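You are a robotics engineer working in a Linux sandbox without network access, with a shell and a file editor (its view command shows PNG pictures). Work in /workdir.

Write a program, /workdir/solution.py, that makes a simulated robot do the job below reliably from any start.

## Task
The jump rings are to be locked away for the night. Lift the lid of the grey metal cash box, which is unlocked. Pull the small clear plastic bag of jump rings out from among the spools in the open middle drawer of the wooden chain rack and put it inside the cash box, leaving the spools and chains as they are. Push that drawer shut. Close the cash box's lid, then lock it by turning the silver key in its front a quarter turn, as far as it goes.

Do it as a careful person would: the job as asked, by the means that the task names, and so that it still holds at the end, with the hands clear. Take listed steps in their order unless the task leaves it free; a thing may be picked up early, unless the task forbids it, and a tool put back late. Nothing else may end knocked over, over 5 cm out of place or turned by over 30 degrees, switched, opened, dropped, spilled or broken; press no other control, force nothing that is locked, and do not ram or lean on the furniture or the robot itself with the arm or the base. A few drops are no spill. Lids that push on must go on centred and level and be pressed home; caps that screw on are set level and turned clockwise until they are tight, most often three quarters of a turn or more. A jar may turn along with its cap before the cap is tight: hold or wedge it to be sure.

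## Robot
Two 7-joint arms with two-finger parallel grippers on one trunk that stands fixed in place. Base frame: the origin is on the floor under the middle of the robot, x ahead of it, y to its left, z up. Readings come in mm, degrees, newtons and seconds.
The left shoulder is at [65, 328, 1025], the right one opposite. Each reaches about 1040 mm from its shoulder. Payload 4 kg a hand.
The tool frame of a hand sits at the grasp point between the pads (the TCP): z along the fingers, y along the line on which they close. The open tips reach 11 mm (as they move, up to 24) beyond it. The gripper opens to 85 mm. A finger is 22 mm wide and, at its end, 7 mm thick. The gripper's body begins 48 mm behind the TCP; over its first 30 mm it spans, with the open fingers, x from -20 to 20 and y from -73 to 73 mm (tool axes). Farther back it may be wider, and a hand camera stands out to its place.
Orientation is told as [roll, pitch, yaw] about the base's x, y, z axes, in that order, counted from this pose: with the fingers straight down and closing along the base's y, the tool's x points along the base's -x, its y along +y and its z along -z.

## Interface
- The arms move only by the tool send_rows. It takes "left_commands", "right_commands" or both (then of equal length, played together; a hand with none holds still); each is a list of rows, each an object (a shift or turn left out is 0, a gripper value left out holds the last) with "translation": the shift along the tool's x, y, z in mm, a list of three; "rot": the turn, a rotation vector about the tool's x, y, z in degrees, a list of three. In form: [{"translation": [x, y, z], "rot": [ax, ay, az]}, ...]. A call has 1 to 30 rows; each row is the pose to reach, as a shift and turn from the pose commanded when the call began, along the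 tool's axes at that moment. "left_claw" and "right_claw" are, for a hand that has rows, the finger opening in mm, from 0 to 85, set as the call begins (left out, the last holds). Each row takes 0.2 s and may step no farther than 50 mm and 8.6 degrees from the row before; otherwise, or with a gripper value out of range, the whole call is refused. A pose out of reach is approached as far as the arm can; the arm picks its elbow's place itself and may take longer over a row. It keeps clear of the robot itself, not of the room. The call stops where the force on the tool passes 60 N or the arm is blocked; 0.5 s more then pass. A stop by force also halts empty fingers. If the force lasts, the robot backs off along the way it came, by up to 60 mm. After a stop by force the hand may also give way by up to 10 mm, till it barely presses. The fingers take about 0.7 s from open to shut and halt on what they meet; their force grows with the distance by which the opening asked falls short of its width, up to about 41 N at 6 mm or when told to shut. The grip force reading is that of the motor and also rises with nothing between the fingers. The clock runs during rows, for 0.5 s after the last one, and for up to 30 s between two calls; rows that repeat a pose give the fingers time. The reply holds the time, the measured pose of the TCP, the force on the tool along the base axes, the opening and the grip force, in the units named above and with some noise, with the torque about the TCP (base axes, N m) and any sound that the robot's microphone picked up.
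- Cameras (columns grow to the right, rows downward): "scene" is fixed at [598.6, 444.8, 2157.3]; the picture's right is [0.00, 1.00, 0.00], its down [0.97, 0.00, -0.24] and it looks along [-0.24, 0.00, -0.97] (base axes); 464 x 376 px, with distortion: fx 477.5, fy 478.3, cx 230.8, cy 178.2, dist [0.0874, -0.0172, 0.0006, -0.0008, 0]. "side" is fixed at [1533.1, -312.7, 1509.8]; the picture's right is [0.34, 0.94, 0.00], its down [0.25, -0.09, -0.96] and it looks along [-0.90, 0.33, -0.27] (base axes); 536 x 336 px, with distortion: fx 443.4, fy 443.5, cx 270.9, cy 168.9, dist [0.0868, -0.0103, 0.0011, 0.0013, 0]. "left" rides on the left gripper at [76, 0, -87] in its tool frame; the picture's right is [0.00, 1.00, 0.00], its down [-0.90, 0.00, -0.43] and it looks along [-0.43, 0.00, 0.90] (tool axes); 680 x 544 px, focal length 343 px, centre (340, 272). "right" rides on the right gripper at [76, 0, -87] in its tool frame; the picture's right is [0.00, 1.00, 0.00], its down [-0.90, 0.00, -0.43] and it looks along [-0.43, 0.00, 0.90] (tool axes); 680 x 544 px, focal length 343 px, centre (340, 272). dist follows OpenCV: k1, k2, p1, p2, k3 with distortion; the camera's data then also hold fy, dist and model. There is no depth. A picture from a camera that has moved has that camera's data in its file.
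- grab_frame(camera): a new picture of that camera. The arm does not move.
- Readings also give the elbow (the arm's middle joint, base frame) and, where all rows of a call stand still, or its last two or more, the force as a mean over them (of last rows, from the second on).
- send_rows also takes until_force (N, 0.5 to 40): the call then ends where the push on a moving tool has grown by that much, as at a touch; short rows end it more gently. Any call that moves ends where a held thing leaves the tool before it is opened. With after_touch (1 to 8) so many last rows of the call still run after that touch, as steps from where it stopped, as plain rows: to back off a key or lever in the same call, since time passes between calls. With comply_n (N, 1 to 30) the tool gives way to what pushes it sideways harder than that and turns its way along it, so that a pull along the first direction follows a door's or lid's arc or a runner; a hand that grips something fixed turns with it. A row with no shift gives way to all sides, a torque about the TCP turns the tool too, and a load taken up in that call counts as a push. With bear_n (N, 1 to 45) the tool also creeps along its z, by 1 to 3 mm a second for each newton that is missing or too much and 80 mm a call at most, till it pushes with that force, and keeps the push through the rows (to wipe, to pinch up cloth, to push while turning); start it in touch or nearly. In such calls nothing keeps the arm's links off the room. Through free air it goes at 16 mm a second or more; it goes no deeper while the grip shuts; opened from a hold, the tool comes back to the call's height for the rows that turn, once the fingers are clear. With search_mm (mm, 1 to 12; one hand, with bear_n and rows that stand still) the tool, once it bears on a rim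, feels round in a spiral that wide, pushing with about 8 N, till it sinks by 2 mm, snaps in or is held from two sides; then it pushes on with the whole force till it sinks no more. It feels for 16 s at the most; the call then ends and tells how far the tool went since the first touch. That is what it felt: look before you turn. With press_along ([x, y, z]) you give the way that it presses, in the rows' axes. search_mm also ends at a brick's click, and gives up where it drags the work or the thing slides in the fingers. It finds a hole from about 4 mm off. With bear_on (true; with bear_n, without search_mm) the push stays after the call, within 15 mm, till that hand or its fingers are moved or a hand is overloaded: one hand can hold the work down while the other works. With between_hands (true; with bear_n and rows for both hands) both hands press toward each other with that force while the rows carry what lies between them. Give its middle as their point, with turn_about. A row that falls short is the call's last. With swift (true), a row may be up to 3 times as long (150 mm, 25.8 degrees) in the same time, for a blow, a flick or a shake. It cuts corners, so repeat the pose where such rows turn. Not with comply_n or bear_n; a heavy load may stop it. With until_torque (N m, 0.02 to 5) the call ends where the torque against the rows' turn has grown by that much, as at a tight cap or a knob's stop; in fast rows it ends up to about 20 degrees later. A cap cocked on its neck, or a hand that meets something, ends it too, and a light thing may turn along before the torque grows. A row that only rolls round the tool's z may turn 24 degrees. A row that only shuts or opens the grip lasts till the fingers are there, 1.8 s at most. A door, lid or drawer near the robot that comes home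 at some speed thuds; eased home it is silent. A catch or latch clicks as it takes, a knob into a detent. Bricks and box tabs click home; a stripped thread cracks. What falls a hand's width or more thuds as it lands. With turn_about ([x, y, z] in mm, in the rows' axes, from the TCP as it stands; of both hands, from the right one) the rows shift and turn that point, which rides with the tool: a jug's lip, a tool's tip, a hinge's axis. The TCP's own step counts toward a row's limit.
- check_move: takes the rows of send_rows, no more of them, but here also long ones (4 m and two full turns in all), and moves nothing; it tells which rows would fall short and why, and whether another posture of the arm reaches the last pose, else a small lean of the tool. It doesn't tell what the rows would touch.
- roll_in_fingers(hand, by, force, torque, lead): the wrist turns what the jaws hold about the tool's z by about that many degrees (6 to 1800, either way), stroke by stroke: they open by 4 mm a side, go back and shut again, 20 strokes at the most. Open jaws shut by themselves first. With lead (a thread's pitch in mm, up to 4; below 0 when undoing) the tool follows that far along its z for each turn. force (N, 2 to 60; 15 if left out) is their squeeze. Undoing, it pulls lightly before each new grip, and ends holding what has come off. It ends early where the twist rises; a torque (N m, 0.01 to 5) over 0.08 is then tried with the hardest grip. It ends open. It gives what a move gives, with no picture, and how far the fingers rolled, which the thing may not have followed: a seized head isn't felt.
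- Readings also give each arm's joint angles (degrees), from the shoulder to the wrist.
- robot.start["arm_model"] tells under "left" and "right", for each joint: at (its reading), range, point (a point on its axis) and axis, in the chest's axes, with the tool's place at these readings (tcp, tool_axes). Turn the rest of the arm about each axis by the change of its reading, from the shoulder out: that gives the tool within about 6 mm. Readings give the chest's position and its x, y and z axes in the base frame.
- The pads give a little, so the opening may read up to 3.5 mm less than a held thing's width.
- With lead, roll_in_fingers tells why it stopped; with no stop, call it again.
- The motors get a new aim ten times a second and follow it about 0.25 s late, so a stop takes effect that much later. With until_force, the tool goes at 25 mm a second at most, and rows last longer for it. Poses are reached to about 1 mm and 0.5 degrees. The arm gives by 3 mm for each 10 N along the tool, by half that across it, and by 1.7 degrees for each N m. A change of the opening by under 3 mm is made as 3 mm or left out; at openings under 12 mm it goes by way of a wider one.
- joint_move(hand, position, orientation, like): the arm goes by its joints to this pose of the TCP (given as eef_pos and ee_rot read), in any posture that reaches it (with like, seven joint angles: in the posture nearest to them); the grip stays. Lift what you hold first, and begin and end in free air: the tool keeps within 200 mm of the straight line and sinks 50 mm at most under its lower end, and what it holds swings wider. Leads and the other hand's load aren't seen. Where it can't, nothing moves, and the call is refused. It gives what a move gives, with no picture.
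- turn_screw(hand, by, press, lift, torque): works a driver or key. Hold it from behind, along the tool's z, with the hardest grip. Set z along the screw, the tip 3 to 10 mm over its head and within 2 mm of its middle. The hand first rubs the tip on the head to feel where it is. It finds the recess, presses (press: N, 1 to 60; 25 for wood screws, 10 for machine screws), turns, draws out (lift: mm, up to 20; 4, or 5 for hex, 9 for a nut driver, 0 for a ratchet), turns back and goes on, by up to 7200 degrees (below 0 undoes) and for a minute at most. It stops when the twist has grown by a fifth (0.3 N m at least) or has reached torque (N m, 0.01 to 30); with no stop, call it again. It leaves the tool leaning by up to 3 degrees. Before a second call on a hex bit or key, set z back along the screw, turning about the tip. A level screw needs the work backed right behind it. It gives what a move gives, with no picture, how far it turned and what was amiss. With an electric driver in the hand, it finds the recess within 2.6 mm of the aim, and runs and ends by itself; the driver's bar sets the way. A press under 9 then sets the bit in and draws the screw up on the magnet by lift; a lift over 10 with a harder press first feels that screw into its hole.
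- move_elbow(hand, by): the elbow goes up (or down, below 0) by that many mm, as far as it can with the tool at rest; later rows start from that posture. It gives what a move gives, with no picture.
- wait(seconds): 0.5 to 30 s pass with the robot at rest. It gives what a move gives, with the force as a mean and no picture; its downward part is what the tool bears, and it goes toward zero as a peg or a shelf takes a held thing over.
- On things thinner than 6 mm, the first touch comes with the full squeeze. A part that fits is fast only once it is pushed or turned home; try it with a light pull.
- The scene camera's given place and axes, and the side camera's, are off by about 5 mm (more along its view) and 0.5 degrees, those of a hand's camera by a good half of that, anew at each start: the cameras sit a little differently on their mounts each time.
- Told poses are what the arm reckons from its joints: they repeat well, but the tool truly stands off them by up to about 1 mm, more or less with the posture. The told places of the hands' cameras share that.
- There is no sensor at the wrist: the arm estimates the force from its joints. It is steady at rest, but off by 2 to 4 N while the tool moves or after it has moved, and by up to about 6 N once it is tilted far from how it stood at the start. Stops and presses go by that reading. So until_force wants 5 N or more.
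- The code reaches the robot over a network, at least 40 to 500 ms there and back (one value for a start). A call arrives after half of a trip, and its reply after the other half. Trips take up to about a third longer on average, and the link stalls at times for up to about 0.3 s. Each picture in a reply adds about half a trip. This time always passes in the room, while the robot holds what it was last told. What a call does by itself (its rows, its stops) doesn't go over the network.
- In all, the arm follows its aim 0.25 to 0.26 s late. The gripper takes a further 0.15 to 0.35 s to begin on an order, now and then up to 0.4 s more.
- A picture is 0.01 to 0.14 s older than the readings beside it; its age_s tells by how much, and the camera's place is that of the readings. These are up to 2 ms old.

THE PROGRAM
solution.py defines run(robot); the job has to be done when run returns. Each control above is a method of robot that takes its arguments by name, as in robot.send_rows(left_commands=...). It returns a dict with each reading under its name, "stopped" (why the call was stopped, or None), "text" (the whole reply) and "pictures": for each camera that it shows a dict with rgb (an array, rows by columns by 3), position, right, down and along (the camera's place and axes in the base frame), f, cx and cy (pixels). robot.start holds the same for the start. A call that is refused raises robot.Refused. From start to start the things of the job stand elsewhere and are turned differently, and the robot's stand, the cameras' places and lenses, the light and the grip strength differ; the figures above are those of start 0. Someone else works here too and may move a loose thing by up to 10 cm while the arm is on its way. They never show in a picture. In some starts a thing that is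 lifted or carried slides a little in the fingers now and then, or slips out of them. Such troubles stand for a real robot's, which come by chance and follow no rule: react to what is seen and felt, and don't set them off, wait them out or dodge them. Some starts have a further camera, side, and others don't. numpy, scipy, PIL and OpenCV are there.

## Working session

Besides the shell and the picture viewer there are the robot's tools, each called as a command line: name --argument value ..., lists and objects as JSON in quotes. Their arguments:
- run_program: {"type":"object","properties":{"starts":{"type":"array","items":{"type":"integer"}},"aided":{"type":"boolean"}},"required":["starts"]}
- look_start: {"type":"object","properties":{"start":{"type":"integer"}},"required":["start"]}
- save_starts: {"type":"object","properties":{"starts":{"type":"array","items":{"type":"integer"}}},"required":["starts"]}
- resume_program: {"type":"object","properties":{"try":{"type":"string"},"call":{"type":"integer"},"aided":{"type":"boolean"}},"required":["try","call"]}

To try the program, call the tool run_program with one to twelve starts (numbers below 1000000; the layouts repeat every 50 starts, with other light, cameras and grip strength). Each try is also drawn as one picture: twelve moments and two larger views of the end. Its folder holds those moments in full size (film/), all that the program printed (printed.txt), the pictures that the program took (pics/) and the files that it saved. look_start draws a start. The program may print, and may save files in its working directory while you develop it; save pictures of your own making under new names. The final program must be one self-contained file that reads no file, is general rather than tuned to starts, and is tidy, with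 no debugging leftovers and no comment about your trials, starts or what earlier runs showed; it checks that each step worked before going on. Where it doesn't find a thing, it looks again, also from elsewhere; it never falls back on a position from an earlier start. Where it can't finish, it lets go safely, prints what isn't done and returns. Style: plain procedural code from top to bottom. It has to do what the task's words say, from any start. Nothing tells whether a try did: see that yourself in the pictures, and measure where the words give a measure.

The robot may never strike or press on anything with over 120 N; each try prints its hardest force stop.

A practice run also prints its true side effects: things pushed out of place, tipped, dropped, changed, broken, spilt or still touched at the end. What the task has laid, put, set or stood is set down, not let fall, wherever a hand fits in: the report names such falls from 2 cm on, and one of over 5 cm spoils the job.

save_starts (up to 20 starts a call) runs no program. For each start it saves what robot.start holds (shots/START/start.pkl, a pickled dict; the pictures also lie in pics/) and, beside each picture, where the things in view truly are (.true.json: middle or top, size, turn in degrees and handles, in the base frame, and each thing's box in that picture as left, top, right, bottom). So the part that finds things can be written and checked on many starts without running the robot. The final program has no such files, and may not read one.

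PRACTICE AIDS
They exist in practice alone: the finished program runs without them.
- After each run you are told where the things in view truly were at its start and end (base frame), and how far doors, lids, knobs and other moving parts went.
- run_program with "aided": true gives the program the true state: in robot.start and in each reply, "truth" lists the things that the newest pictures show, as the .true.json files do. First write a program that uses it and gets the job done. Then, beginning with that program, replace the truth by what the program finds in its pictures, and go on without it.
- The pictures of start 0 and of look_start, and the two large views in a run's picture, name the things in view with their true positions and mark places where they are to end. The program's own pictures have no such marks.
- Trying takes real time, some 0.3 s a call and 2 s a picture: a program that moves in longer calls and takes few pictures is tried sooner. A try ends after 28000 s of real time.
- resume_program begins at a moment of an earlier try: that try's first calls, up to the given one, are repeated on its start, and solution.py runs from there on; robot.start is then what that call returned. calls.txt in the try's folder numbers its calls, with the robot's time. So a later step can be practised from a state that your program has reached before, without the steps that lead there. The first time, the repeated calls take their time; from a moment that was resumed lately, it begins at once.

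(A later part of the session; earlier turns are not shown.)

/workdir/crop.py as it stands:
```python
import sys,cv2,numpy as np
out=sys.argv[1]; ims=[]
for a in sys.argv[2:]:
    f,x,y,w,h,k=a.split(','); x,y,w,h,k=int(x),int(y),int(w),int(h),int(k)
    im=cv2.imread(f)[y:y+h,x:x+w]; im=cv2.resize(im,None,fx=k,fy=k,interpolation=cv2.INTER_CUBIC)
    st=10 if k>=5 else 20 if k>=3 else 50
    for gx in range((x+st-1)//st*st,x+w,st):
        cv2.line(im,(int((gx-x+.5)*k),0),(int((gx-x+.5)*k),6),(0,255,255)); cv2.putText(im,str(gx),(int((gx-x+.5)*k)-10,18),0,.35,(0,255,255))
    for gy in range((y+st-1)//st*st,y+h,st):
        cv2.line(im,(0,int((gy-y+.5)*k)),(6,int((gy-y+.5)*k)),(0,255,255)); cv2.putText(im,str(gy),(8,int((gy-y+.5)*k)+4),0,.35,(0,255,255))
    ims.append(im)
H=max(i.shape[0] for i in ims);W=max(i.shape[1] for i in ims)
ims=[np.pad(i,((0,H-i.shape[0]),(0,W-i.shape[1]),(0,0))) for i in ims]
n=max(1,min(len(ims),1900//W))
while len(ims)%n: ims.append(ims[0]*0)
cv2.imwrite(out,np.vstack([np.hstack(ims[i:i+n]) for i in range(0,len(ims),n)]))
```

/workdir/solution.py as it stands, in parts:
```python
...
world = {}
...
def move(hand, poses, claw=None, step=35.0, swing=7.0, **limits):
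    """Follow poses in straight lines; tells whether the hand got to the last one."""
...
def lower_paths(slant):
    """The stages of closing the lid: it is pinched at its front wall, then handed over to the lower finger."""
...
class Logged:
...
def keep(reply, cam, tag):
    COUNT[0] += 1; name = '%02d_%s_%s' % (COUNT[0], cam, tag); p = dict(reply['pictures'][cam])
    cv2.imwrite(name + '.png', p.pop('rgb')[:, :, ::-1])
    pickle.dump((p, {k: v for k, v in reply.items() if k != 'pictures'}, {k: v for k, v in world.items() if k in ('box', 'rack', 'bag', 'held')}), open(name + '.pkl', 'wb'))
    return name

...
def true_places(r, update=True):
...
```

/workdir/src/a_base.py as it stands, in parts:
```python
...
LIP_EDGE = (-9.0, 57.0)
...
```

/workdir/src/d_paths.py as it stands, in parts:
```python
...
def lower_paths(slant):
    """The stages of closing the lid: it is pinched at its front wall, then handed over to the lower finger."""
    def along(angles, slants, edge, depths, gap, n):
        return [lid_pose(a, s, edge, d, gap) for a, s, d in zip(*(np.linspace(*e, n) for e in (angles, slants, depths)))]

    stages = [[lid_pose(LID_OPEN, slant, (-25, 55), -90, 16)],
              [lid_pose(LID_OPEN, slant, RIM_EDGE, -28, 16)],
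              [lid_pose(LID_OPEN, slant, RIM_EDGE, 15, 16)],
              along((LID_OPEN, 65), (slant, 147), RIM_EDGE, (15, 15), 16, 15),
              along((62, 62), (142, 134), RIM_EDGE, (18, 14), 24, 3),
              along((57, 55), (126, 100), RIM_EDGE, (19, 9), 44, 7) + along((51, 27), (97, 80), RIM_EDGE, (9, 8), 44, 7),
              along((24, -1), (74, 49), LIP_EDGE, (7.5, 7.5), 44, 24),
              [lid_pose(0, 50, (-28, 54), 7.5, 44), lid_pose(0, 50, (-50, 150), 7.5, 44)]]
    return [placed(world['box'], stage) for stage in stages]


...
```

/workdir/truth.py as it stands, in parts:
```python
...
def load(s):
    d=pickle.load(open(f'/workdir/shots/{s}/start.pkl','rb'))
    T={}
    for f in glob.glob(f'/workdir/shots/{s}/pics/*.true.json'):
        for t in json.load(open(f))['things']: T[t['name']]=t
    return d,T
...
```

run_program --starts '[100,108,121,136,139,107,113,142,125,133,147,112]' --aided true

```text
start 100: the program ran to its end; ended at 230 s after 95 calls; force stops 0; side effects: none; picture: runs/009_start100/film.png
truly, at the start (base frame, mm): cash box lid middle [494.0, 413.0, 1016.0], turned to -0.0 degrees (shut 0.0, open 105.0); small bag of jump rings middle [149.0, 714.0, 1111.0], turned 76.0 degrees; middle chain drawer middle [150.0, 658.0, 1106.0], slid to 125.0 (shut 0.0, open 125.0); cash box key middle [438.0, 342.0, 969.0], turned to 90.0 degrees (shut 0.0, open 90.0); gold heart chain middle [235.0, 739.0, 1244.0]; gold disc chain middle [249.0, 726.0, 1248.0]; gold paperclip chain middle [138.0, 612.0, 1127.0]; long oval chain middle [262.0, 713.0, 1245.0]; green enamel chain middle [125.0, 625.0, 1126.0]; gold twist chain middle [221.0, 754.0, 1246.0]; rainbow enamel chain middle [152.0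, 597.0, 1127.0]; gold figaro chain middle [111.0, 638.0, 1125.0]; double paperclip chain middle [207.0, 768.0, 1246.0]; chunky paperclip chain middle [278.0, 698.0, 1248.0]; gold rolo chain middle [97.0, 652.0, 1124.0]; red enamel chain middle [166.0, 583.0, 1125.0]
truly, at the end (base frame, mm): cash box lid middle [493.0, 410.0, 1016.0], turned to -0.0 degrees (shut 0.0, open 105.0); small bag of jump rings middle [535.0, 413.0, 943.0], turned 55.0 degrees; middle chain drawer middle [238.0, 746.0, 1106.0], slid to 0.0 (shut 0.0, open 125.0); cash box key middle [439.0, 338.0, 974.0], turned to -0.0 degrees (shut 0.0, open 90.0); rose gold heart chain middle [334.0, 643.0, 1251.0]; chunky paperclip chain middle [278.0, 698.0, 1248.0]; long oval chain middle [262.0, 713.0, 1245.0]
truly, parts that move: cash box lid turns from 0 (shut) to 105 (open) degrees: -0 at the start, -0 to 105 on the way, -0 at the end; middle chain drawer slides from 0 (shut) to 125 (open) mm: 125 at the start, -0 to 125 on the way, 0 at the end; cash box key turns from 0 (shut) to 90 (open) degrees: 90 at the start, -0 to 90 on the way, -0 at the end; top chain drawer slides from 0 (shut) to 125 (open) mm: 0 at the start, 0 to 0 on the way, 0 at the end

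start 108: the program ran to its end; ended at 183 s after 92 calls; force stops 0; side effects: none; picture: runs/009_start108/film.png
truly, at the start (base frame, mm): cash box lid middle [823.0, -163.0, 1016.0], turned to -0.0 degrees (shut 0.0, open 105.0); small bag of jump rings middle [760.0, 300.0, 1111.0], turned 31.0 degrees; middle chain drawer middle [721.0, 259.0, 1106.0], slid to 125.0 (shut 0.0, open 125.0); cash box key middle [733.0, -160.0, 969.0], turned to 90.0 degrees (shut 0.0, open 90.0); gold rolo chain spool middle [745.0, 307.0, 1102.0], turned -90.0 degrees; gold cable chain spool middle [746.0, 341.0, 1102.0], turned -90.0 degrees; green enamel chain spool middle [746.0, 271.0, 1102.0], turned -90.0 degrees; gold bar chain spool middle [744.0, 410.0, 1102.0], turned -90.0 degrees; gold ring chain spool middle [750.0, 373.0, 1102.0], turned -90.0 degrees; red enamel chain spool middle [746.0, 202.0, 1109.0], turned -90.0 degrees; gold wheat chain spool middle [778.0, 325.0, 1102.0], turned -90.0 degrees; short empty spool middle [777.0, 357.0, 1093.0], turned -90.0 degrees; fine gold chain spool middle [775.0, 391.0, 1104.0], turned -90.0 degrees; gold figaro chain spool middle [776.0, 290.0, 1102.0], turned -90.0 degrees; gold paperclip chain spool middle [779.0, 254.0, 1102.0], turned -90.0 degrees; empty spool middle [778.0, 216.0, 1102.0], turned -90.0 degrees
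truly, at the end (base frame, mm): cash box lid middle [818.0, -165.0, 1016.0], turned to -0.0 degrees (shut 0.0, open 105.0); small bag of jump rings middle [846.0, -202.0, 943.0], turned 3.0 degrees; cash box top [826.0, -164.0, 943.0], turned -90.0 degrees; middle chain drawer middle [846.0, 259.0, 1106.0], slid to 0.0 (shut 0.0, open 125.0); cash box key middle [728.0, -163.0, 974.0], turned to -0.0 degrees (shut 0.0, open 90.0)
truly, parts that move: cash box lid turns from 0 (shut) to 105 (open) degrees: -0 at the start, -0 to 105 on the way, -0 at the end; middle chain drawer slides from 0 (shut) to 125 (open) mm: 125 at the start, -0 to 125 on the way, 0 at the end; cash box key turns from 0 (shut) to 90 (open) degrees: 90 at the start, -0 to 90 on the way, -0 at the end; top chain drawer slides from 0 (shut) to 125 (open) mm: 0 at the start, 0 to 0 on the way, 0 at the end

start 121: the program ran to its end; ended at 186 s after 92 calls; force stops 0; side effects: none; picture: runs/009_start121/film.png
truly, at the start (base frame, mm): cash box lid middle [804.0, -269.0, 1016.0], turned to -0.0 degrees (shut 0.0, open 105.0); small bag of jump rings middle [760.0, 300.0, 1111.0], turned 31.0 degrees; middle chain drawer middle [721.0, 259.0, 1106.0], slid to 125.0 (shut 0.0, open 125.0); cash box key middle [714.0, -265.0, 969.0], turned to 90.0 degrees (shut 0.0, open 90.0); gold rolo chain spool middle [745.0, 307.0, 1102.0], turned -90.0 degrees; gold cable chain spool middle [746.0, 341.0, 1102.0], turned -90.0 degrees; green enamel chain spool middle [746.0, 271.0, 1102.0], turned -90.0 degrees; gold bar chain spool middle [744.0, 410.0, 1102.0], turned -90.0 degrees; gold ring chain spool middle [750.0, 373.0, 1102.0], turned -90.0 degrees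; red enamel chain spool middle [746.0, 202.0, 1109.0], turned -90.0 degrees; gold wheat chain spool middle [778.0, 325.0, 1102.0], turned -90.0 degrees; short empty spool middle [777.0, 357.0, 1093.0], turned -90.0 degrees; fine gold chain spool middle [775.0, 391.0, 1104.0], turned -90.0 degrees; gold figaro chain spool middle [776.0, 290.0, 1102.0], turned -90.0 degrees; gold curb chain spool middle [774.0, 421.0, 1104.0], turned -90.0 degrees; gold paperclip chain spool middle [779.0, 254.0, 1102.0], turned -90.0 degrees
truly, at the end (base frame, mm): cash box lid middle [801.0, -270.0, 1016.0], turned to -0.0 degrees (shut 0.0, open 105.0); small bag of jump rings middle [829.0, -274.0, 943.0], turned 3.0 degrees; cash box top [808.0, -268.0, 943.0], turned -90.0 degrees; middle chain drawer middle [846.0, 259.0, 1106.0], slid to 0.0 (shut 0.0, open 125.0); cash box key middle [711.0, -267.0, 974.0], turned to -0.0 degrees (shut 0.0, open 90.0)
truly, parts that move: cash box lid turns from 0 (shut) to 105 (open) degrees: -0 at the start, -0 to 105 on the way, -0 at the end; middle chain drawer slides from 0 (shut) to 125 (open) mm: 125 at the start, -0 to 125 on the way, 0 at the end; cash box key turns from 0 (shut) to 90 (open) degrees: 90 at the start, -0 to 90 on the way, -0 at the end; top chain drawer slides from 0 (shut) to 125 (open) mm: 0 at the start, 0 to 0 on the way, 0 at the end; welder power key slides from 0 (shut) to 2 (open) mm: -0 at the start, -0 to -0 on the way, -0 at the end; weld energy dial turns from 0 (shut) to 90 (open) degrees: 0 at the start, 0 to 0 on the way, 0 at the end

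start 136: the program ran to its end; ended at 232 s after 96 calls; force stops 0; side effects: small bag of jump rings was let fall 2 cm into its place; picture: runs/009_start136/film.png
truly, at the start (base frame, mm): cash box lid middle [679.0, -284.0, 1016.0], turned to -0.0 degrees (shut 0.0, open 105.0); small bag of jump rings middle [962.0, 98.0, 1111.0], turned -14.0 degrees; middle chain drawer middle [905.0, 98.0, 1106.0], slid to 125.0 (shut 0.0, open 125.0); cash box key middle [631.0, -208.0, 969.0], turned to 90.0 degrees (shut 0.0, open 90.0); welding stylus middle [490.0, -554.0, 948.0], turned -135.0 degrees; spare gold rope chain spool middle [580.0, -552.0, 962.0], turned -135.0 degrees; cash box middle [680.0, -284.0, 966.0], turned -145.0 degrees; copper earth plate middle [388.0, -657.0, 946.0], turned -135.0 degrees; gold bangle middle [276.0, -728.0, 943.0], turned -135.0 degrees
truly, at the end (base frame, mm): cash box lid middle [677.0, -282.0, 1016.0], turned to -0.0 degrees (shut 0.0, open 105.0); small bag of jump rings middle [720.0, -269.0, 943.0], turned -33.0 degrees; middle chain drawer middle [993.0, 9.0, 1106.0], slid to 0.0 (shut 0.0, open 125.0); cash box key middle [629.0, -206.0, 974.0], turned to 0.0 degrees (shut 0.0, open 90.0)
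truly, parts that move: cash box lid turns from 0 (shut) to 105 (open) degrees: -0 at the start, -0 to 105 on the way, -0 at the end; middle chain drawer slides from 0 (shut) to 125 (open) mm: 125 at the start, -0 to 125 on the way, 0 at the end; cash box key turns from 0 (shut) to 90 (open) degrees: 90 at the start, -0 to 90 on the way, 0 at the end; top chain drawer slides from 0 (shut) to 125 (open) mm: 0 at the start, 0 to 0 on the way, 0 at the end

start 139: the program ran to its end; ended at 224 s after 93 calls; force stops 0; side effects: none; picture: runs/009_start139/film.png
truly, at the start (base frame, mm): cash box lid middle [563.0, -371.0, 1016.0], turned to -0.0 degrees (shut 0.0, open 105.0); small bag of jump rings middle [891.0, 28.0, 1111.0], turned -14.0 degrees; middle chain drawer middle [834.0, 27.0, 1106.0], slid to 125.0 (shut 0.0, open 125.0); cash box key middle [514.0, -296.0, 969.0], turned to 90.0 degrees (shut 0.0, open 90.0); cash box middle [565.0, -371.0, 966.0], turned -143.0 degrees; welding stylus middle [419.0, -624.0, 948.0], turned -135.0 degrees; spare gold rope chain spool middle [509.0, -622.0, 962.0], turned -135.0 degrees; copper earth plate middle [317.0, -728.0, 946.0], turned -135.0 degrees
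truly, at the end (base frame, mm): cash box lid middle [562.0, -369.0, 1016.0], turned to -0.0 degrees (shut 0.0, open 105.0); small bag of jump rings middle [541.0, -404.0, 943.0], turned -63.0 degrees; middle chain drawer middle [923.0, -62.0, 1106.0], slid to 0.0 (shut 0.0, open 125.0); cash box key middle [511.0, -295.0, 974.0], turned to -0.0 degrees (shut 0.0, open 90.0)
truly, parts that move: cash box lid turns from 0 (shut) to 105 (open) degrees: -0 at the start, -0 to 105 on the way, -0 at the end; middle chain drawer slides from 0 (shut) to 125 (open) mm: 125 at the start, -0 to 125 on the way, 0 at the end; cash box key turns from 0 (shut) to 90 (open) degrees: 90 at the start, -0 to 90 on the way, -0 at the end; welder power key slides from 0 (shut) to 2 (open) mm: -0 at the start, -0 to -0 on the way, -0 at the end

start 107: the program ran to its end; ended at 182 s after 94 calls; force stops 0; side effects: none; picture: runs/009_start107/film.png
truly, at the start (base frame, mm): cash box lid middle [541.0, -1.0, 1016.0], turned to -0.0 degrees (shut 0.0, open 105.0); small bag of jump rings middle [510.0, 450.0, 1111.0], turned 31.0 degrees; middle chain drawer middle [471.0, 409.0, 1106.0], slid to 125.0 (shut 0.0, open 125.0); cash box key middle [451.0, -9.0, 969.0], turned to 90.0 degrees (shut 0.0, open 90.0); blue enamel chain middle [429.0, 325.0, 1124.0]; red enamel chain middle [430.0, 345.0, 1125.0]; green bead chain middle [429.0, 305.0, 1123.0]; rainbow enamel chain middle [430.0, 365.0, 1127.0]; pink bead chain middle [429.0, 286.0, 1124.0]; gold paperclip chain middle [430.0, 385.0, 1127.0]; green enamel chain middle [430.0, 404.0, 1126.0]; right looped gold chain middle [432.0, 344.0, 1064.0]; garnet bead chain middle [429.0, 246.0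, 1124.0]; gold rolo chain middle [429.0, 443.0, 1124.0]; red enamel chain spool middle [496.0, 352.0, 1109.0], turned -90.0 degrees; garnet bead chain spool middle [495.0, 279.0, 1102.0], turned -90.0 degrees
truly, at the end (base frame, mm): cash box lid middle [538.0, -1.0, 1016.0], turned to -0.0 degrees (shut 0.0, open 105.0); small bag of jump rings middle [572.0, -66.0, 943.0], turned 6.0 degrees; middle chain drawer middle [596.0, 409.0, 1106.0], slid to 0.0 (shut 0.0, open 125.0); cash box key middle [448.0, -10.0, 974.0], turned to -0.0 degrees (shut 0.0, open 90.0)
truly, parts that move: cash box lid turns from 0 (shut) to 105 (open) degrees: -0 at the start, -0 to 105 on the way, -0 at the end; middle chain drawer slides from 0 (shut) to 125 (open) mm: 125 at the start, -0 to 125 on the way, 0 at the end; cash box key turns from 0 (shut) to 90 (open) degrees: 90 at the start, -0 to 90 on the way, -0 at the end; top chain drawer slides from 0 (shut) to 125 (open) mm: 0 at the start, 0 to 0 on the way, 0 at the end; bottom chain drawer slides from 0 (shut) to 125 (open) mm: 0 at the start, 0 to 0 on the way, 0 at the end

start 113: the program ran to its end; ended at 212 s after 94 calls; force stops 0; side effects: none; picture: runs/009_start113/film.png
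truly, at the start (base frame, mm): cash box lid middle [610.0, -270.0, 1016.0], turned to -0.0 degrees (shut 0.0, open 105.0); small bag of jump rings middle [560.0, 300.0, 1111.0], turned 31.0 degrees; middle chain drawer middle [521.0, 259.0, 1106.0], slid to 125.0 (shut 0.0, open 125.0); cash box key middle [520.0, -275.0, 969.0], turned to 90.0 degrees (shut 0.0, open 90.0); gold cable chain middle [480.0, 333.0, 1126.0]; gold ring chain middle [480.0, 354.0, 1125.0]; gold wheat chain middle [480.0, 315.0, 1127.0]; gold bar chain middle [479.0, 373.0, 1124.0]; gold rolo chain middle [479.0, 293.0, 1124.0]; fine gold chain middle [479.0, 394.0, 1124.0]; gold figaro chain middle [480.0, 273.0, 1125.0]; left looped gold chain middle [482.0, 318.0, 1062.0]; double gold curb chain middle [480.0, 414.0, 1128.0]; green enamel chain middle [480.0, 254.0, 1126.0]; gold cable chain spool middle [546.0, 341.0, 1102.0], turned -90.0 degrees; gold rolo chain spool middle [545.0, 307.0, 1102.0], turned -90.0 degrees
truly, at the end (base frame, mm): cash box lid middle [607.0, -270.0, 1016.0], turned to -0.0 degrees (shut 0.0, open 105.0); small bag of jump rings middle [634.0, -306.0, 943.0], turned 6.0 degrees; cash box top [614.0, -268.0, 943.0], turned -84.0 degrees; middle chain drawer middle [646.0, 259.0, 1106.0], slid to 0.0 (shut 0.0, open 125.0); cash box key middle [517.0, -278.0, 974.0], turned to -0.0 degrees (shut 0.0, open 90.0)
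truly, parts that move: cash box lid turns from 0 (shut) to 105 (open) degrees: -0 at the start, -0 to 105 on the way, -0 at the end; middle chain drawer slides from 0 (shut) to 125 (open) mm: 125 at the start, -0 to 125 on the way, 0 at the end; cash box key turns from 0 (shut) to 90 (open) degrees: 90 at the start, -0 to 90 on the way, -0 at the end; top chain drawer slides from 0 (shut) to 125 (open) mm: 0 at the start, 0 to 0 on the way, 0 at the end; welder power key slides from 0 (shut) to 2 (open) mm: -0 at the start, -0 to -0 on the way, -0 at the end; weld energy dial turns from 0 (shut) to 90 (open) degrees: 0 at the start, 0 to 0 on the way, 0 at the end

start 142: the program ran to its end; ended at 212 s after 91 calls; force stops 0; side effects: small bag of jump rings was let fall 3 cm into its place; picture: runs/009_start142/film.png
truly, at the start (base frame, mm): cash box lid middle [722.0, -330.0, 1016.0], turned to -0.0 degrees (shut 0.0, open 105.0); small bag of jump rings middle [660.0, 300.0, 1111.0], turned 31.0 degrees; middle chain drawer middle [621.0, 259.0, 1106.0], slid to 125.0 (shut 0.0, open 125.0); cash box key middle [632.0, -327.0, 969.0], turned to 90.0 degrees (shut 0.0, open 90.0); left looped gold chain middle [582.0, 318.0, 1062.0]; green bead chain middle [579.0, 155.0, 1123.0]; gold cable chain spool middle [646.0, 341.0, 1102.0], turned -90.0 degrees; gold rolo chain spool middle [645.0, 307.0, 1102.0], turned -90.0 degrees; gold ring chain spool middle [650.0, 373.0, 1102.0], turned -90.0 degrees; green enamel chain spool middle [646.0, 271.0, 1102.0], turned -90.0 degrees; gold bar chain spool middle [644.0, 410.0, 1102.0], turned -90.0 degrees; red enamel chain spool middle [646.0, 202.0, 1109.0], turned -90.0 degrees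; gold wheat chain spool middle [678.0, 325.0, 1102.0], turned -90.0 degrees; short empty spool middle [677.0, 357.0, 1093.0], turned -90.0 degrees; fine gold chain spool middle [675.0, 391.0, 1104.0], turned -90.0 degrees; gold figaro chain spool middle [676.0, 290.0, 1102.0], turned -90.0 degrees
truly, at the end (base frame, mm): cash box lid middle [719.0, -329.0, 1016.0], turned to -0.0 degrees (shut 0.0, open 105.0); small bag of jump rings middle [751.0, -367.0, 943.0], turned 15.0 degrees; cash box top [727.0, -328.0, 943.0], turned -90.0 degrees; middle chain drawer middle [746.0, 259.0, 1106.0], slid to 0.0 (shut 0.0, open 125.0); cash box key middle [629.0, -327.0, 974.0], turned to 0.0 degrees (shut 0.0, open 90.0)
truly, parts that move: cash box lid turns from 0 (shut) to 105 (open) degrees: -0 at the start, -0 to 105 on the way, -0 at the end; middle chain drawer slides from 0 (shut) to 125 (open) mm: 125 at the start, -0 to 125 on the way, 0 at the end; cash box key turns from 0 (shut) to 90 (open) degrees: 90 at the start, -0 to 90 on the way, 0 at the end; welder power key slides from 0 (shut) to 2 (open) mm: -0 at the start, -0 to -0 on the way, -0 at the end; weld energy dial turns from 0 (shut) to 90 (open) degrees: 0 at the start, 0 to 0 on the way, 0 at the end; top chain drawer slides from 0 (shut) to 125 (open) mm: 0 at the start, 0 to 0 on the way, 0 at the end

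start 125: the program ran to its end; ended at 192 s after 93 calls; force stops 0; side effects: none; picture: runs/009_start125/film.png
truly, at the start (base frame, mm): cash box lid middle [646.0, -215.0, 1016.0], turned to -0.0 degrees (shut 0.0, open 105.0); small bag of jump rings middle [610.0, 250.0, 1111.0], turned 31.0 degrees; middle chain drawer middle [571.0, 209.0, 1106.0], slid to 125.0 (shut 0.0, open 125.0); cash box key middle [557.0, -229.0, 969.0], turned to 90.0 degrees (shut 0.0, open 90.0); fine gold chain middle [529.0, 344.0, 1124.0]; gold bar chain middle [529.0, 323.0, 1124.0]; double gold curb chain middle [530.0, 364.0, 1128.0]; gold ring chain middle [530.0, 304.0, 1125.0]; gold cable chain middle [530.0, 283.0, 1126.0]; gold wheat chain middle [530.0, 265.0, 1127.0]; gold rolo chain middle [529.0, 243.0, 1124.0]; left looped gold chain middle [532.0, 268.0, 1062.0]; gold figaro chain middle [530.0, 223.0, 1125.0]; gold bar chain spool middle [594.0, 360.0, 1102.0], turned -90.0 degrees; gold cable chain spool middle [596.0, 291.0, 1102.0], turned -90.0 degrees; gold ring chain spool middle [600.0, 323.0, 1102.0], turned -90.0 degrees
truly, at the end (base frame, mm): cash box lid middle [641.0, -216.0, 1016.0], turned to -0.0 degrees (shut 0.0, open 105.0); small bag of jump rings middle [677.0, -283.0, 943.0], turned 12.0 degrees; cash box top [648.0, -213.0, 943.0], turned -80.0 degrees; middle chain drawer middle [696.0, 209.0, 1106.0], slid to 0.0 (shut 0.0, open 125.0); cash box key middle [552.0, -230.0, 974.0], turned to -0.0 degrees (shut 0.0, open 90.0)
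truly, parts that move: cash box lid turns from 0 (shut) to 105 (open) degrees: -0 at the start, -0 to 105 on the way, -0 at the end; middle chain drawer slides from 0 (shut) to 125 (open) mm: 125 at the start, -0 to 125 on the way, 0 at the end; cash box key turns from 0 (shut) to 90 (open) degrees: 90 at the start, -0 to 90 on the way, -0 at the end; top chain drawer slides from 0 (shut) to 125 (open) mm: 0 at the start, 0 to 0 on the way, 0 at the end

start 133: the program ran to its end; ended at 207 s after 97 calls; force stops 0; side effects: none; picture: runs/009_start133/film.png
truly, at the start (base frame, mm): cash box lid middle [599.0, -132.0, 1016.0], turned to -0.0 degrees (shut 0.0, open 105.0); small bag of jump rings middle [560.0, 400.0, 1111.0], turned 31.0 degrees; middle chain drawer middle [521.0, 359.0, 1106.0], slid to 125.0 (shut 0.0, open 125.0); cash box key middle [511.0, -150.0, 969.0], turned to 90.0 degrees (shut 0.0, open 90.0); gold paperclip chain middle [480.0, 335.0, 1127.0]; green enamel chain middle [480.0, 354.0, 1126.0]; rainbow enamel chain middle [480.0, 315.0, 1127.0]; gold figaro chain middle [480.0, 373.0, 1125.0]; red enamel chain middle [480.0, 295.0, 1125.0]; gold rolo chain middle [479.0, 393.0, 1124.0]; blue enamel chain middle [479.0, 275.0, 1124.0]; green bead chain middle [479.0, 255.0, 1123.0]; gold wheat chain middle [480.0, 415.0, 1127.0]; right looped gold chain middle [482.0, 294.0, 1064.0]; left looped gold chain middle [482.0, 418.0, 1062.0]; turquoise bead chain middle [480.0, 217.0, 1125.0]
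truly, at the end (base frame, mm): cash box lid middle [596.0, -133.0, 1016.0], turned to -0.0 degrees (shut 0.0, open 105.0); small bag of jump rings middle [629.0, -159.0, 943.0], turned 14.0 degrees; cash box top [603.0, -129.0, 943.0], turned -76.0 degrees; middle chain drawer middle [646.0, 359.0, 1106.0], slid to 0.0 (shut 0.0, open 125.0); cash box key middle [508.0, -152.0, 974.0], turned to 0.0 degrees (shut 0.0, open 90.0)
truly, parts that move: cash box lid turns from 0 (shut) to 105 (open) degrees: -0 at the start, -0 to 105 on the way, -0 at the end; middle chain drawer slides from 0 (shut) to 125 (open) mm: 125 at the start, -0 to 125 on the way, 0 at the end; cash box key turns from 0 (shut) to 90 (open) degrees: 90 at the start, -0 to 90 on the way, 0 at the end; top chain drawer slides from 0 (shut) to 125 (open) mm: 0 at the start, 0 to 0 on the way, 0 at the end

start 147: the program ran to its end; ended at 181 s after 92 calls; force stops 0; side effects: none; picture: runs/009_start147/film.png
truly, at the start (base frame, mm): cash box lid middle [831.0, -143.0, 1016.0], turned to -0.0 degrees (shut 0.0, open 105.0); small bag of jump rings middle [760.0, 300.0, 1111.0], turned 31.0 degrees; middle chain drawer middle [721.0, 259.0, 1106.0], slid to 125.0 (shut 0.0, open 125.0); cash box key middle [741.0, -140.0, 969.0], turned to 90.0 degrees (shut 0.0, open 90.0); gold rolo chain spool middle [745.0, 307.0, 1102.0], turned -90.0 degrees; gold cable chain spool middle [746.0, 341.0, 1102.0], turned -90.0 degrees; green enamel chain spool middle [746.0, 271.0, 1102.0], turned -90.0 degrees; gold bar chain spool middle [744.0, 410.0, 1102.0], turned -90.0 degrees; gold ring chain spool middle [750.0, 373.0, 1102.0], turned -90.0 degrees;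 red enamel chain spool middle [746.0, 202.0, 1109.0], turned -90.0 degrees; gold wheat chain spool middle [778.0, 325.0, 1102.0], turned -90.0 degrees; short empty spool middle [777.0, 357.0, 1093.0], turned -90.0 degrees; fine gold chain spool middle [775.0, 391.0, 1104.0], turned -90.0 degrees; gold figaro chain spool middle [776.0, 290.0, 1102.0], turned -90.0 degrees; gold curb chain spool middle [774.0, 421.0, 1104.0], turned -90.0 degrees; gold paperclip chain spool middle [779.0, 254.0, 1102.0], turned -90.0 degrees
truly, at the end (base frame, mm): cash box lid middle [826.0, -144.0, 1016.0], turned to -0.0 degrees (shut 0.0, open 105.0); small bag of jump rings middle [851.0, -217.0, 943.0], turned 3.0 degrees; cash box top [834.0, -143.0, 943.0], turned -91.0 degrees; middle chain drawer middle [846.0, 259.0, 1106.0], slid to 0.0 (shut 0.0, open 125.0); cash box key middle [736.0, -140.0, 974.0], turned to -0.0 degrees (shut 0.0, open 90.0)
truly, parts that move: cash box lid turns from 0 (shut) to 105 (open) degrees: -0 at the start, -0 to 105 on the way, -0 at the end; middle chain drawer slides from 0 (shut) to 125 (open) mm: 125 at the start, -0 to 125 on the way, 0 at the end; cash box key turns from 0 (shut) to 90 (open) degrees: 90 at the start, -0 to 90 on the way, -0 at the end; top chain drawer slides from 0 (shut) to 125 (open) mm: 0 at the start, 0 to 0 on the way, 0 at the end

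start 112: the program ran to its end; ended at 251 s after 94 calls; force stops 0; side effects: none; picture: runs/009_start112/film.png
truly, at the start (base frame, mm): cash box lid middle [664.0, -269.0, 1016.0], turned to -0.0 degrees (shut 0.0, open 105.0); small bag of jump rings middle [962.0, 98.0, 1111.0], turned -14.0 degrees; middle chain drawer middle [905.0, 98.0, 1106.0], slid to 125.0 (shut 0.0, open 125.0); cash box key middle [597.0, -209.0, 969.0], turned to 90.0 degrees (shut 0.0, open 90.0); welding stylus middle [490.0, -554.0, 948.0], turned -135.0 degrees; spare gold rope chain spool middle [580.0, -552.0, 962.0], turned -135.0 degrees; cash box middle [665.0, -268.0, 966.0], turned -128.0 degrees; copper earth plate middle [388.0, -657.0, 946.0], turned -135.0 degrees; gold bangle middle [276.0, -728.0, 943.0], turned -135.0 degrees
truly, at the end (base frame, mm): cash box lid middle [661.0, -263.0, 1016.0], turned to -0.0 degrees (shut 0.0, open 105.0); small bag of jump rings middle [700.0, -217.0, 943.0], turned 112.0 degrees; middle chain drawer middle [993.0, 9.0, 1106.0], slid to 0.0 (shut 0.0, open 125.0); cash box key middle [594.0, -202.0, 974.0], turned to -0.0 degrees (shut 0.0, open 90.0)
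truly, parts that move: cash box lid turns from 0 (shut) to 105 (open) degrees: -0 at the start, -0 to 105 on the way, -0 at the end; middle chain drawer slides from 0 (shut) to 125 (open) mm: 125 at the start, -0 to 125 on the way, 0 at the end; cash box key turns from 0 (shut) to 90 (open) degrees: 90 at the start, -0 to 90 on the way, -0 at the end
```

```bash
cd /workdir; for s in 136 142 139; do echo == $s; grep -A11 "racklifted" runs/009_start$s/log.txt | cut -c1-200 | sed 's/rack \[[^]]*\]//'; done; grep -h "heard\|stopped\|Stopped\|left the\|REFUSED" runs/009*/log.txt | sed 's/.*dq//' | cut -c1-110 | sort | uniq -c | sort -rn | head -20; grep "racklifted" runs/009*/log.txt | sed 's/log.txt.*bag//'
```

```text
== 136
   LOOK 12_left_racklifted key 90.0 box [ 633.  -217.   -54.6  105. ]  bag [902.0, 118.0, 1236.0] -18.0 11 [1202.0, 1270.0]
PLAN <lambda> left (0, 0, 42, 42, 0) [15. 40. -0. 40.  1. 34.  7.]
 37 s l t101 [ 654.1 -276.9 1135.3] F [ 1. -1. -1.] w 0.7 q [61 49 13 41 31 47  3]  dq 1 
   LOOK 13_left_boxlay key 90.0 box [ 633.  -217.   -54.6  105. ]  bag [669.0, -248.0, 1103.0] -44.0 44 [1076.0, 1130.0]
 39 s l t103 [ 708.5 -292.9 1046.3] F [ 0.9  0.  -0.7] w 0.7 q [57 60 13 34 30 42  2]  dq 0 
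 40 s l t106 [ 708.5 -293.2 1006.8] F [ 1.  -1.3  0.7] w 0.7 q [58 61 15 40 31 37 -3]  dq 0 
 41 s l t107 [ 708.4 -293.2 1006.7] F [ 1.  -1.1  0.5] w 11.9 q [58 61 15 40 31 37 -3]  dq 0 
 42 s l t108 [ 708.4 -293.2 1006.7] F [ 0.7 -1.1  0.4] w 25.8 q [58 61 15 40 31 37 -3]  dq 0 
   LOOK 14_left_boxlet key 90.0 box [ 633.  -217.   -54.6  105. ]  bag [722.0, -270.0, 943.0] -31.0 90 [943.0, 944.0]
 44 s l t110 [ 668.7 -281.4 1142.8] F [ 0.9 -1.4 -2. ] w 25.8 q [58 52 10 32 29 52  8]  dq 1 
PLAN <lambda> left (0, 45) [ 36.  25.  -1.  64. -16.  48.  24.]
 45 j l t113 [ 579.4 -141.  1193.4] F [-0.2 -0.8 -1.9] w 25.8 q [ 35  25  -3  65 -15  48  23]  dq 3 
== 142
   LOOK 12_left_racklifted key 90.0 box [ 642.  -331.     1.2  105. ]  bag [640.0, 287.0, 1236.0] 31.0 0 [1204.0, 1267.0]
PLAN <lambda> left (0, 0, -42, 42, 0) [ 17.  24.   1.  39.  21.  95. -41.]
 34 s l t85 [ 683.6 -313.3 1132.2] F [-1.2  0.2  0.6] w 0.8 q [ 49  51  -3  36  23  38 -79]  dq 0 
   LOOK 13_left_boxlay key 90.0 box [ 642.  -331.     1.2  105. ]  bag [707.0, -339.0, 1103.0] 10.0 43 [1076.0, 1130.0]
 36 s l t88 [ 731.  -345.2 1039.4] F [-0.9 -0.4  0.8] w 0.8 q [ 48  67  -3  20  22  39 -76]  dq 1 
 37 s l t90 [ 730.3 -347.4 1001.4] F [-0.2 -0.9  1. ] w 0.8 q [ 49  67  -1  26  22  33 -79]  dq 1 
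 38 s l t92 [ 730.8 -347.2 1000.9] F [ 0.  -0.9  1.1] w 12.0 q [ 49  67  -1  26  22  33 -79]  dq 0 
 39 s l t93 [ 730.8 -347.2 1000.9] F [-0.2 -1.1  0.9] w 26.0 q [ 49  67  -1  26  22  33 -79]  dq 0 
   LOOK 14_left_boxlet key 90.0 box [ 642.  -331.     1.2  105. ]  bag [755.0, -367.0, 943.0] 17.0 90 [943.0, 944.0]
 41 s l t97 [ 695.9 -321.8 1138.5] F [-1.2  0.4  0.5] w 26.0 q [ 49  56  -3  26  20  44 -75]  dq 1 
PLAN <lambda> left (-25, 45) [ 59.  41.   2.  35.  25.  66. -37.]
 42 j l t101 [ 564.1 -257.5 1192.8] F [-0.4 -0.2  1.7] w 26.0 q [ 58  42   0  35  26  66 -38]  dq 2 
== 139
   LOOK 12_left_racklifted key 90.0 box [ 516.  -305.   -53.6  105. ]  bag [830.0, 42.0, 1236.0] -14.0 9 [1202.0, 1271.0]
PLAN <lambda> left (0, 0, -42, 42, 0) [ 25.  35.   3.  41.   9.  45. -12.]
 35 s l t96 [ 564.1 -337.7 1131.7] F [-1.9  3.   0.5] w 0.7 q [ 32  56 -28  31 -20  58   2]  dq 0 
   LOOK 13_left_boxlay key 90.0 box [ 516.  -305.   -53.6  105. ]  bag [538.0, -352.0, 1097.0] -59.0 42 [1072.0, 1123.0]
 37 s l t98 [ 564.9 -396.7 1044. ] F [-1.7  4.   0.1] w 0.7 q [ 37  65 -28  27 -20  51   3]  dq 1 
 38 s l t100 [ 563.5 -396.6 1004.5] F [-1.3  4.3  0.2] w 0.7 q [ 36  66 -29  33 -20  46   7]  dq 0 
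 39 s l t102 [ 563.3 -396.6 1004.5] F [-0.8  3.3 -0.3] w 11.9 q [ 36  66 -28  33 -20  46   7]  dq 0 
 40 s l t103 [ 563.3 -396.6 1004.6] F [-0.9  3.4 -0.4] w 25.9 q [ 36  66 -28  33 -20  46   7]  dq 0 
   LOOK 14_left_boxlet key 90.0 box [ 516.  -305.   -53.6  105. ]  bag [539.0, -409.0, 962.0] -63.0 53 [943.0, 982.0]
 42 s l t106 [ 564.8 -355.4 1140.6] F [-0.7  2.5  0.1] w 25.9 q [ 36  59 -26  20 -19  63  -2]  dq 1 
PLAN <lambda> left (0, 45) [55. 22.  1. 69.  0. 44. -1.]
 43 j l t109 [ 460.4 -230.4 1193.9] F [-0.2  0.1  0.1] w 25.9 q [54 22 -1 69  2 45 -2]  dq 2 
      8  2 ['heard: click', "stopped in row 8 (left hand): the force on the tool changed by as much as was asked; the 
      3  1 ['heard: thud']
      3  1 ['heard: click', "stopped in row 8 (left hand): the force on the tool changed by as much as was asked; the 
      2  0 ['heard: thud']
      1  6 ['heard: thud', 'stopped in row 20 (left hand): the held thing left the tool; the commanded pose is now the
      1  3 ['heard: click', "stopped in row 8 (left hand): the force on the tool changed by as much as was asked; the 
      1  2 ['heard: thud']
runs/009_start100/ [144.0, 690.0, 1236.0] 76.0 0 [1204.0, 1268.0]
runs/009_start107/ [488.0, 436.0, 1236.0] 31.0 0 [1204.0, 1268.0]
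runs/009_start108/ [738.0, 288.0, 1237.0] 31.0 0 [1205.0, 1268.0]
runs/009_start112/ [903.0, 123.0, 1241.0] -18.0 12 [1207.0, 1275.0]
runs/009_start113/ [539.0, 285.0, 1235.0] 31.0 1 [1204.0, 1267.0]
runs/009_start121/ [739.0, 285.0, 1237.0] 31.0 0 [1205.0, 1268.0]
runs/009_start125/ [589.0, 237.0, 1236.0] 31.0 1 [1204.0, 1268.0]
runs/009_start133/ [539.0, 386.0, 1237.0] 30.0 0 [1205.0, 1269.0]
runs/009_start136/ [902.0, 118.0, 1236.0] -18.0 11 [1202.0, 1270.0]
runs/009_start139/ [830.0, 42.0, 1236.0] -14.0 9 [1202.0, 1271.0]
runs/009_start142/ [640.0, 287.0, 1236.0] 31.0 0 [1204.0, 1267.0]
runs/009_start147/ [739.0, 285.0, 1236.0] 31.0 0 [1205.0, 1268.0]
```

```bash
cd /workdir; grep -B2 -A1 "thud" runs/009*/log.txt | sed 's/runs.009_start//; s/log.txt//; s/rack \[[^]]*\]//' | cut -c1-230
```

```text
100/- 68 s l t169 [ 510.3  333.1 1095.6] F [-0.5  1.7 -1.8] w 44.8 q [ 30  13  -4 106  58  72 -23]  dq 0 
100/-   LOOK 21_left_boxhalf key 90.0 box [444.  346.   54.   27.8]  bag [535.0, 414.0, 943.0] 55.0 90 [943.0, 944.0]
100/: 70 s l t175 [ 489.4  306.2 1020.1] F [ 0.6  0.3 -0.7] w 44.8 q [ 33  18  -5 114  59  67 -36]  dq 1 ['heard: thud']
100/- 71 s l t177 [ 465.3  272.4 1117.4] F [ 0.3  0.2 -1.2] w 44.8 q [ 36  10  -8 102  51  82 -22]  dq 1 
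--
107/- 67 s l t136 [ 494.2  -67.8 1096.1] F [-2.3  2.2  0.2] w 44.1 q [ 65  26  -2  87  59  65 -10]  dq 1 
107/-   LOOK 21_left_boxhalf key 90.0 box [457.  -11.    7.3  27.9]  bag [573.0, -67.0, 943.0] 7.0 90 [943.0, 944.0]
107/: 69 s l t142 [ 458.5  -71.2 1019.9] F [-2.9  1.8  0.8] w 43.5 q [ 67  29  -3  95  61  61 -21]  dq 0 ['heard: thud']
107/- 70 s l t144 [ 417.7  -76.1 1116.3] F [-1.1  2.5  0.2] w 43.5 q [ 70  22  -6  87  55  73 -10]  dq 0 
--
108/- 66 s r t137 [ 767.1 -222.6 1095.3] F [-0.5  0.7  0.6] w 44.4 q [  16   26    5   87   25   17 -122]  dq 0 
108/-   LOOK 21_right_boxhalf key 90.0 box [ 739.  -163.    -0.5   28.1]  bag [847.0, -202.0, 943.0] 3.0 90 [943.0, 944.0]
108/: 68 s r t143 [ 733.5 -223.  1020.7] F [-1.7 -0.7  1.2] w 44.4 q [  26   28   18   98   27    7 -130]  dq 2 ['heard: thud']
108/- 69 s r t145 [ 691.1 -222.5 1116.1] F [-1.   0.7  0.9] w 44.4 q [  21   16    8   95   26   23 -125]  dq 2 
--
112/-   LOOK 12_left_racklifted key 90.0 box [ 601.  -218.   -38.1  105. ]  bag [903.0, 123.0, 1241.0] -18.0 12 [1207.0, 1275.0]
112/-PLAN <lambda> left (0, 0, -42, 42, 0) [15. 40.  1. 40.  0. 33.  7.]
112/: 36 s l t108 [ 666.4 -205.5 1163.8] F [-1.3  1.6 -3.3] w 0.0 q [ 24  42 -18  49 -22  45  -2]  dq 6 ['heard: thud', 'stopped in row 20 (left hand): the held thing left the tool; the commanded pose is now the measured one']
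112/-   LOOK 13_left_boxlay key 90.0 box [ 601.  -218.   -38.1  105. ]  bag [701.0, -221.0, 943.0] 115.0 90 [943.0, 944.0]
--
112/- 67 s r t188 [ 582.8 -280.3 1095.9] F [-0.2  0.1 -1.1] w 44.4 q [   8   18  -30  103 -111  -66  -17]  dq 0 
112/-   LOOK 21_right_boxhalf key 90.0 box [ 598.  -212.   -40.4   28.9]  bag [698.0, -220.0, 943.0] 113.0 90 [943.0, 944.0]
112/: 69 s r t194 [ 554.7 -254.2 1020.7] F [-0.8 -1.2  0.7] w 43.9 q [  14   24  -30  108 -110  -68  -31]  dq 1 ['heard: thud']
112/- 70 s r t196 [ 523.2 -227.  1115.4] F [-0.5 -1.8 -0.1] w 43.9 q [  16   15  -33   99 -120  -77  -18]  dq 1 
--
133/- 70 s r t154 [ 559.2 -203.  1095.7] F [ 0.4 -1.   0.2] w 44.5 q [ -55   37 -104  120  -88  -48   13]  dq 0 
133/-   LOOK 21_right_boxhalf key 90.0 box [ 517.  -152.    13.9   28.1]  bag [629.0, -160.0, 943.0] 14.0 90 [943.0, 944.0]
133/: 72 s r t160 [ 526.1 -211.7 1021. ] F [0.1 0.  2.5] w 44.5 q [-51  38 -97 131 -77 -49  -3]  dq 1 ['heard: thud']
133/- 73 s r t162 [ 484.9 -221.8 1115.5] F [1.  0.2 1.4] w 44.5 q [ -69   37 -123  124 -102  -55   18]  dq 1 
--
139/- 66 s r t166 [ 482.4 -360.4 1095.7] F [-3.6  0.9 -1.1] w 44.4 q [ -14   13  -54  112 -114  -79  -29]  dq 1 
139/-   LOOK 21_right_boxhalf key 90.0 box [ 515.  -303.   -54.4   27.8]  bag [540.0, -404.0, 943.0] -63.0 90 [943.0, 944.0]
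139/: 68 s r t172 [ 462.7 -332.8 1020.4] F [-2.3  0.7  0.1] w 44.4 q [  -6   21  -53  119 -113  -80  -44]  dq 0 ['heard: thud']
139/- 69 s r t174 [ 438.6 -299.6 1116.2] F [-2.2  0.4  0.8] w 44.4 q [  -6   12  -57  107 -123  -89  -30]  dq 0 
```

```bash
cd /workdir; sed -n 66,72p runs/009_start100/calls.txt | cut -c1-160; cat > t2.py <<'E'

def run(robot):
    robot = Logged(robot)
    world.update(robot=robot, reading=robot.start, model=MODEL)
    hand = 'left'
    world['reading'] = robot.wait(seconds=0.5)
    def show(tag):
        r = robot.grab_frame(camera=hand); keep(r, hand, tag); T = {t['name']: t for t in r['truth']}
        print(tag, 'lid', T['cash box lid']['now'], 'thud' in world['reading']['text'], true_places(r, tag == 'first')[:4], world['reading'][hand + '_contact_force'])
    show('first')
    st = lower_paths(155)[6]
    for i in (1, 4, 8, 12, 16, 19, 21, 22, 23, 24):
        move(hand, st[[0, 1, 4, 8, 12, 16, 19, 21, 22, 23, 24][[1, 4, 8, 12, 16, 19, 21, 22, 23, 24].index(i)]:i], step=10); show('i%d' % i)
E
python - <<'E'
import pickle
d=pickle.load(open('shots/0/start.pkl','rb')); open('model0.py','w').write('\nMODEL = %r\n'%d['arm_model'])
E
cat src/{a_base,b_arm,d_paths,e_job,x_log,y_truth}.py model0.py t2.py > solution.py
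```

```text
66 163.1 s send_rows
67 163.4 s grab_frame
68 168.6 s send_rows
69 168.9 s grab_frame
70 174.9 s send_rows
71 176.9 s send_rows
72 183.1 s joint_move
```

resume_program --try "009_start100" --call 68 --aided true

```text
start 100: the program ran to its end; ended at 188 s after 22 calls; force stops 0; side effects: none; picture: runs/010_start100/film.png
truly, at the start (base frame, mm): cash box lid middle [494.0, 413.0, 1016.0], turned to -0.0 degrees (shut 0.0, open 105.0); small bag of jump rings middle [149.0, 714.0, 1111.0], turned 76.0 degrees; middle chain drawer middle [150.0, 658.0, 1106.0], slid to 125.0 (shut 0.0, open 125.0); cash box key middle [438.0, 342.0, 969.0], turned to 90.0 degrees (shut 0.0, open 90.0); gold heart chain middle [235.0, 739.0, 1244.0]; gold disc chain middle [249.0, 726.0, 1248.0]; gold paperclip chain middle [138.0, 612.0, 1127.0]; long oval chain middle [262.0, 713.0, 1245.0]; green enamel chain middle [125.0, 625.0, 1126.0]; gold twist chain middle [221.0, 754.0, 1246.0]; rainbow enamel chain middle [152.0, 597.0, 1127.0]; gold figaro chain middle [111.0, 638.0, 1125.0]; double paperclip chain middle [207.0, 768.0, 1246.0]; chunky paperclip chain middle [278.0, 698.0, 1248.0]; gold rolo chain middle [97.0, 652.0, 1124.0]; red enamel chain middle [166.0, 583.0, 1125.0]
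truly, at the end (base frame, mm): cash box lid middle [493.0, 411.0, 1016.0], turned to -0.0 degrees (shut 0.0, open 105.0); small bag of jump rings middle [535.0, 414.0, 943.0], turned 55.0 degrees; middle chain drawer middle [238.0, 746.0, 1106.0], slid to 0.0 (shut 0.0, open 125.0); cash box key middle [436.0, 341.0, 969.0], turned to 90.0 degrees (shut 0.0, open 90.0); cash box middle [492.0, 412.0, 966.0], turned -36.0 degrees; spare gold rope chain spool middle [799.0, 332.0, 962.0], turned -45.0 degrees; welding stylus middle [801.0, 243.0, 948.0], turned -45.0 degrees; garnet bead chain spool middle [347.0, 671.0, 1102.0], turned -45.0 degrees; green bead chain middle [282.0, 643.0, 1123.0]; pink bead chain spool middle [359.0, 709.0, 1102.0], turned -45.0 degrees; rose gold heart chain middle [334.0, 643.0, 1251.0]
truly, parts that move: cash box lid turns from 0 (shut) to 105 (open) degrees: -0 at the start, -0 to 105 on the way, -0 at the end; middle chain drawer slides from 0 (shut) to 125 (open) mm: 125 at the start, -0 to 125 on the way, 0 at the end; cash box key turns from 0 (shut) to 90 (open) degrees: 90 at the start, 90 to 90 on the way, 90 at the end; top chain drawer slides from 0 (shut) to 125 (open) mm: 0 at the start, 0 to 0 on the way, 0 at the end
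first lid 27.9 False ['key', 90.0, 'box', array([444. , 346. ,  54. ,  27.9])] [-0.5, 1.9, -1.8]
i1 lid 23.9 False ['key', 90.0, 'box', array([443. , 346. ,  53.8,  23.9])] [-0.6, 0.1, -2.6]
i4 lid 20.7 False ['key', 90.0, 'box', array([443. , 346. ,  53.8,  20.7])] [-1.3, -0.5, -2.0]
i8 lid 16.5 False ['key', 90.0, 'box', array([443. , 346. ,  53.8,  16.5])] [-0.8, 0.3, -1.7]
i12 lid 12.1 False ['key', 90.0, 'box', array([443. , 346. ,  53.8,  12.1])] [-0.7, -0.3, -1.9]
i16 lid 7.8 False ['key', 90.0, 'box', array([443. , 346. ,  53.8,   7.8])] [-1.0, -0.6, -2.1]
i19 lid 4.5 False ['key', 90.0, 'box', array([444. , 346. ,  53.9,   4.5])] [-0.4, 0.2, -3.1]
i21 lid 2.3 False ['key', 90.0, 'box', array([444. , 346. ,  54. ,   2.3])] [-1.6, -1.5, -3.4]
i22 lid 1.3 False ['key', 90.0, 'box', array([444. , 346. ,  54. ,   1.3])] [-0.5, -0.4, -3.7]
i23 lid 0.4 True ['key', 90.0, 'box', array([445. , 346. ,  54.4,   0.4])] [0.0, -1.1, -3.2]
i24 lid -0.0 False ['key', 90.0, 'box', array([445. , 346. ,  54.4,  -0. ])] [0.4, 0.0, -0.6]
```

```bash
cd /workdir; python - <<'E'
p='src/d_paths.py'; s=open(p).read()
s=s.replace("""along((24, -1), (74, 49), LIP_EDGE, (7.5, 7.5), 44, 24),""","""along((24, 4), (74, 54), LIP_EDGE, (7.5, 7.5), 44, 14) + along((3, -1.5), (53, 48.5), LIP_EDGE, (7.5, 7.5), 44, 16),""")
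open(p,'w').write(s)
E
python crop.py v/a.png runs/009_start107/03_left_survey.png,60,300,220,244,4 runs/009_start125/04_right_survey.png,400,300,220,244,4
```

```text
(no output)
```

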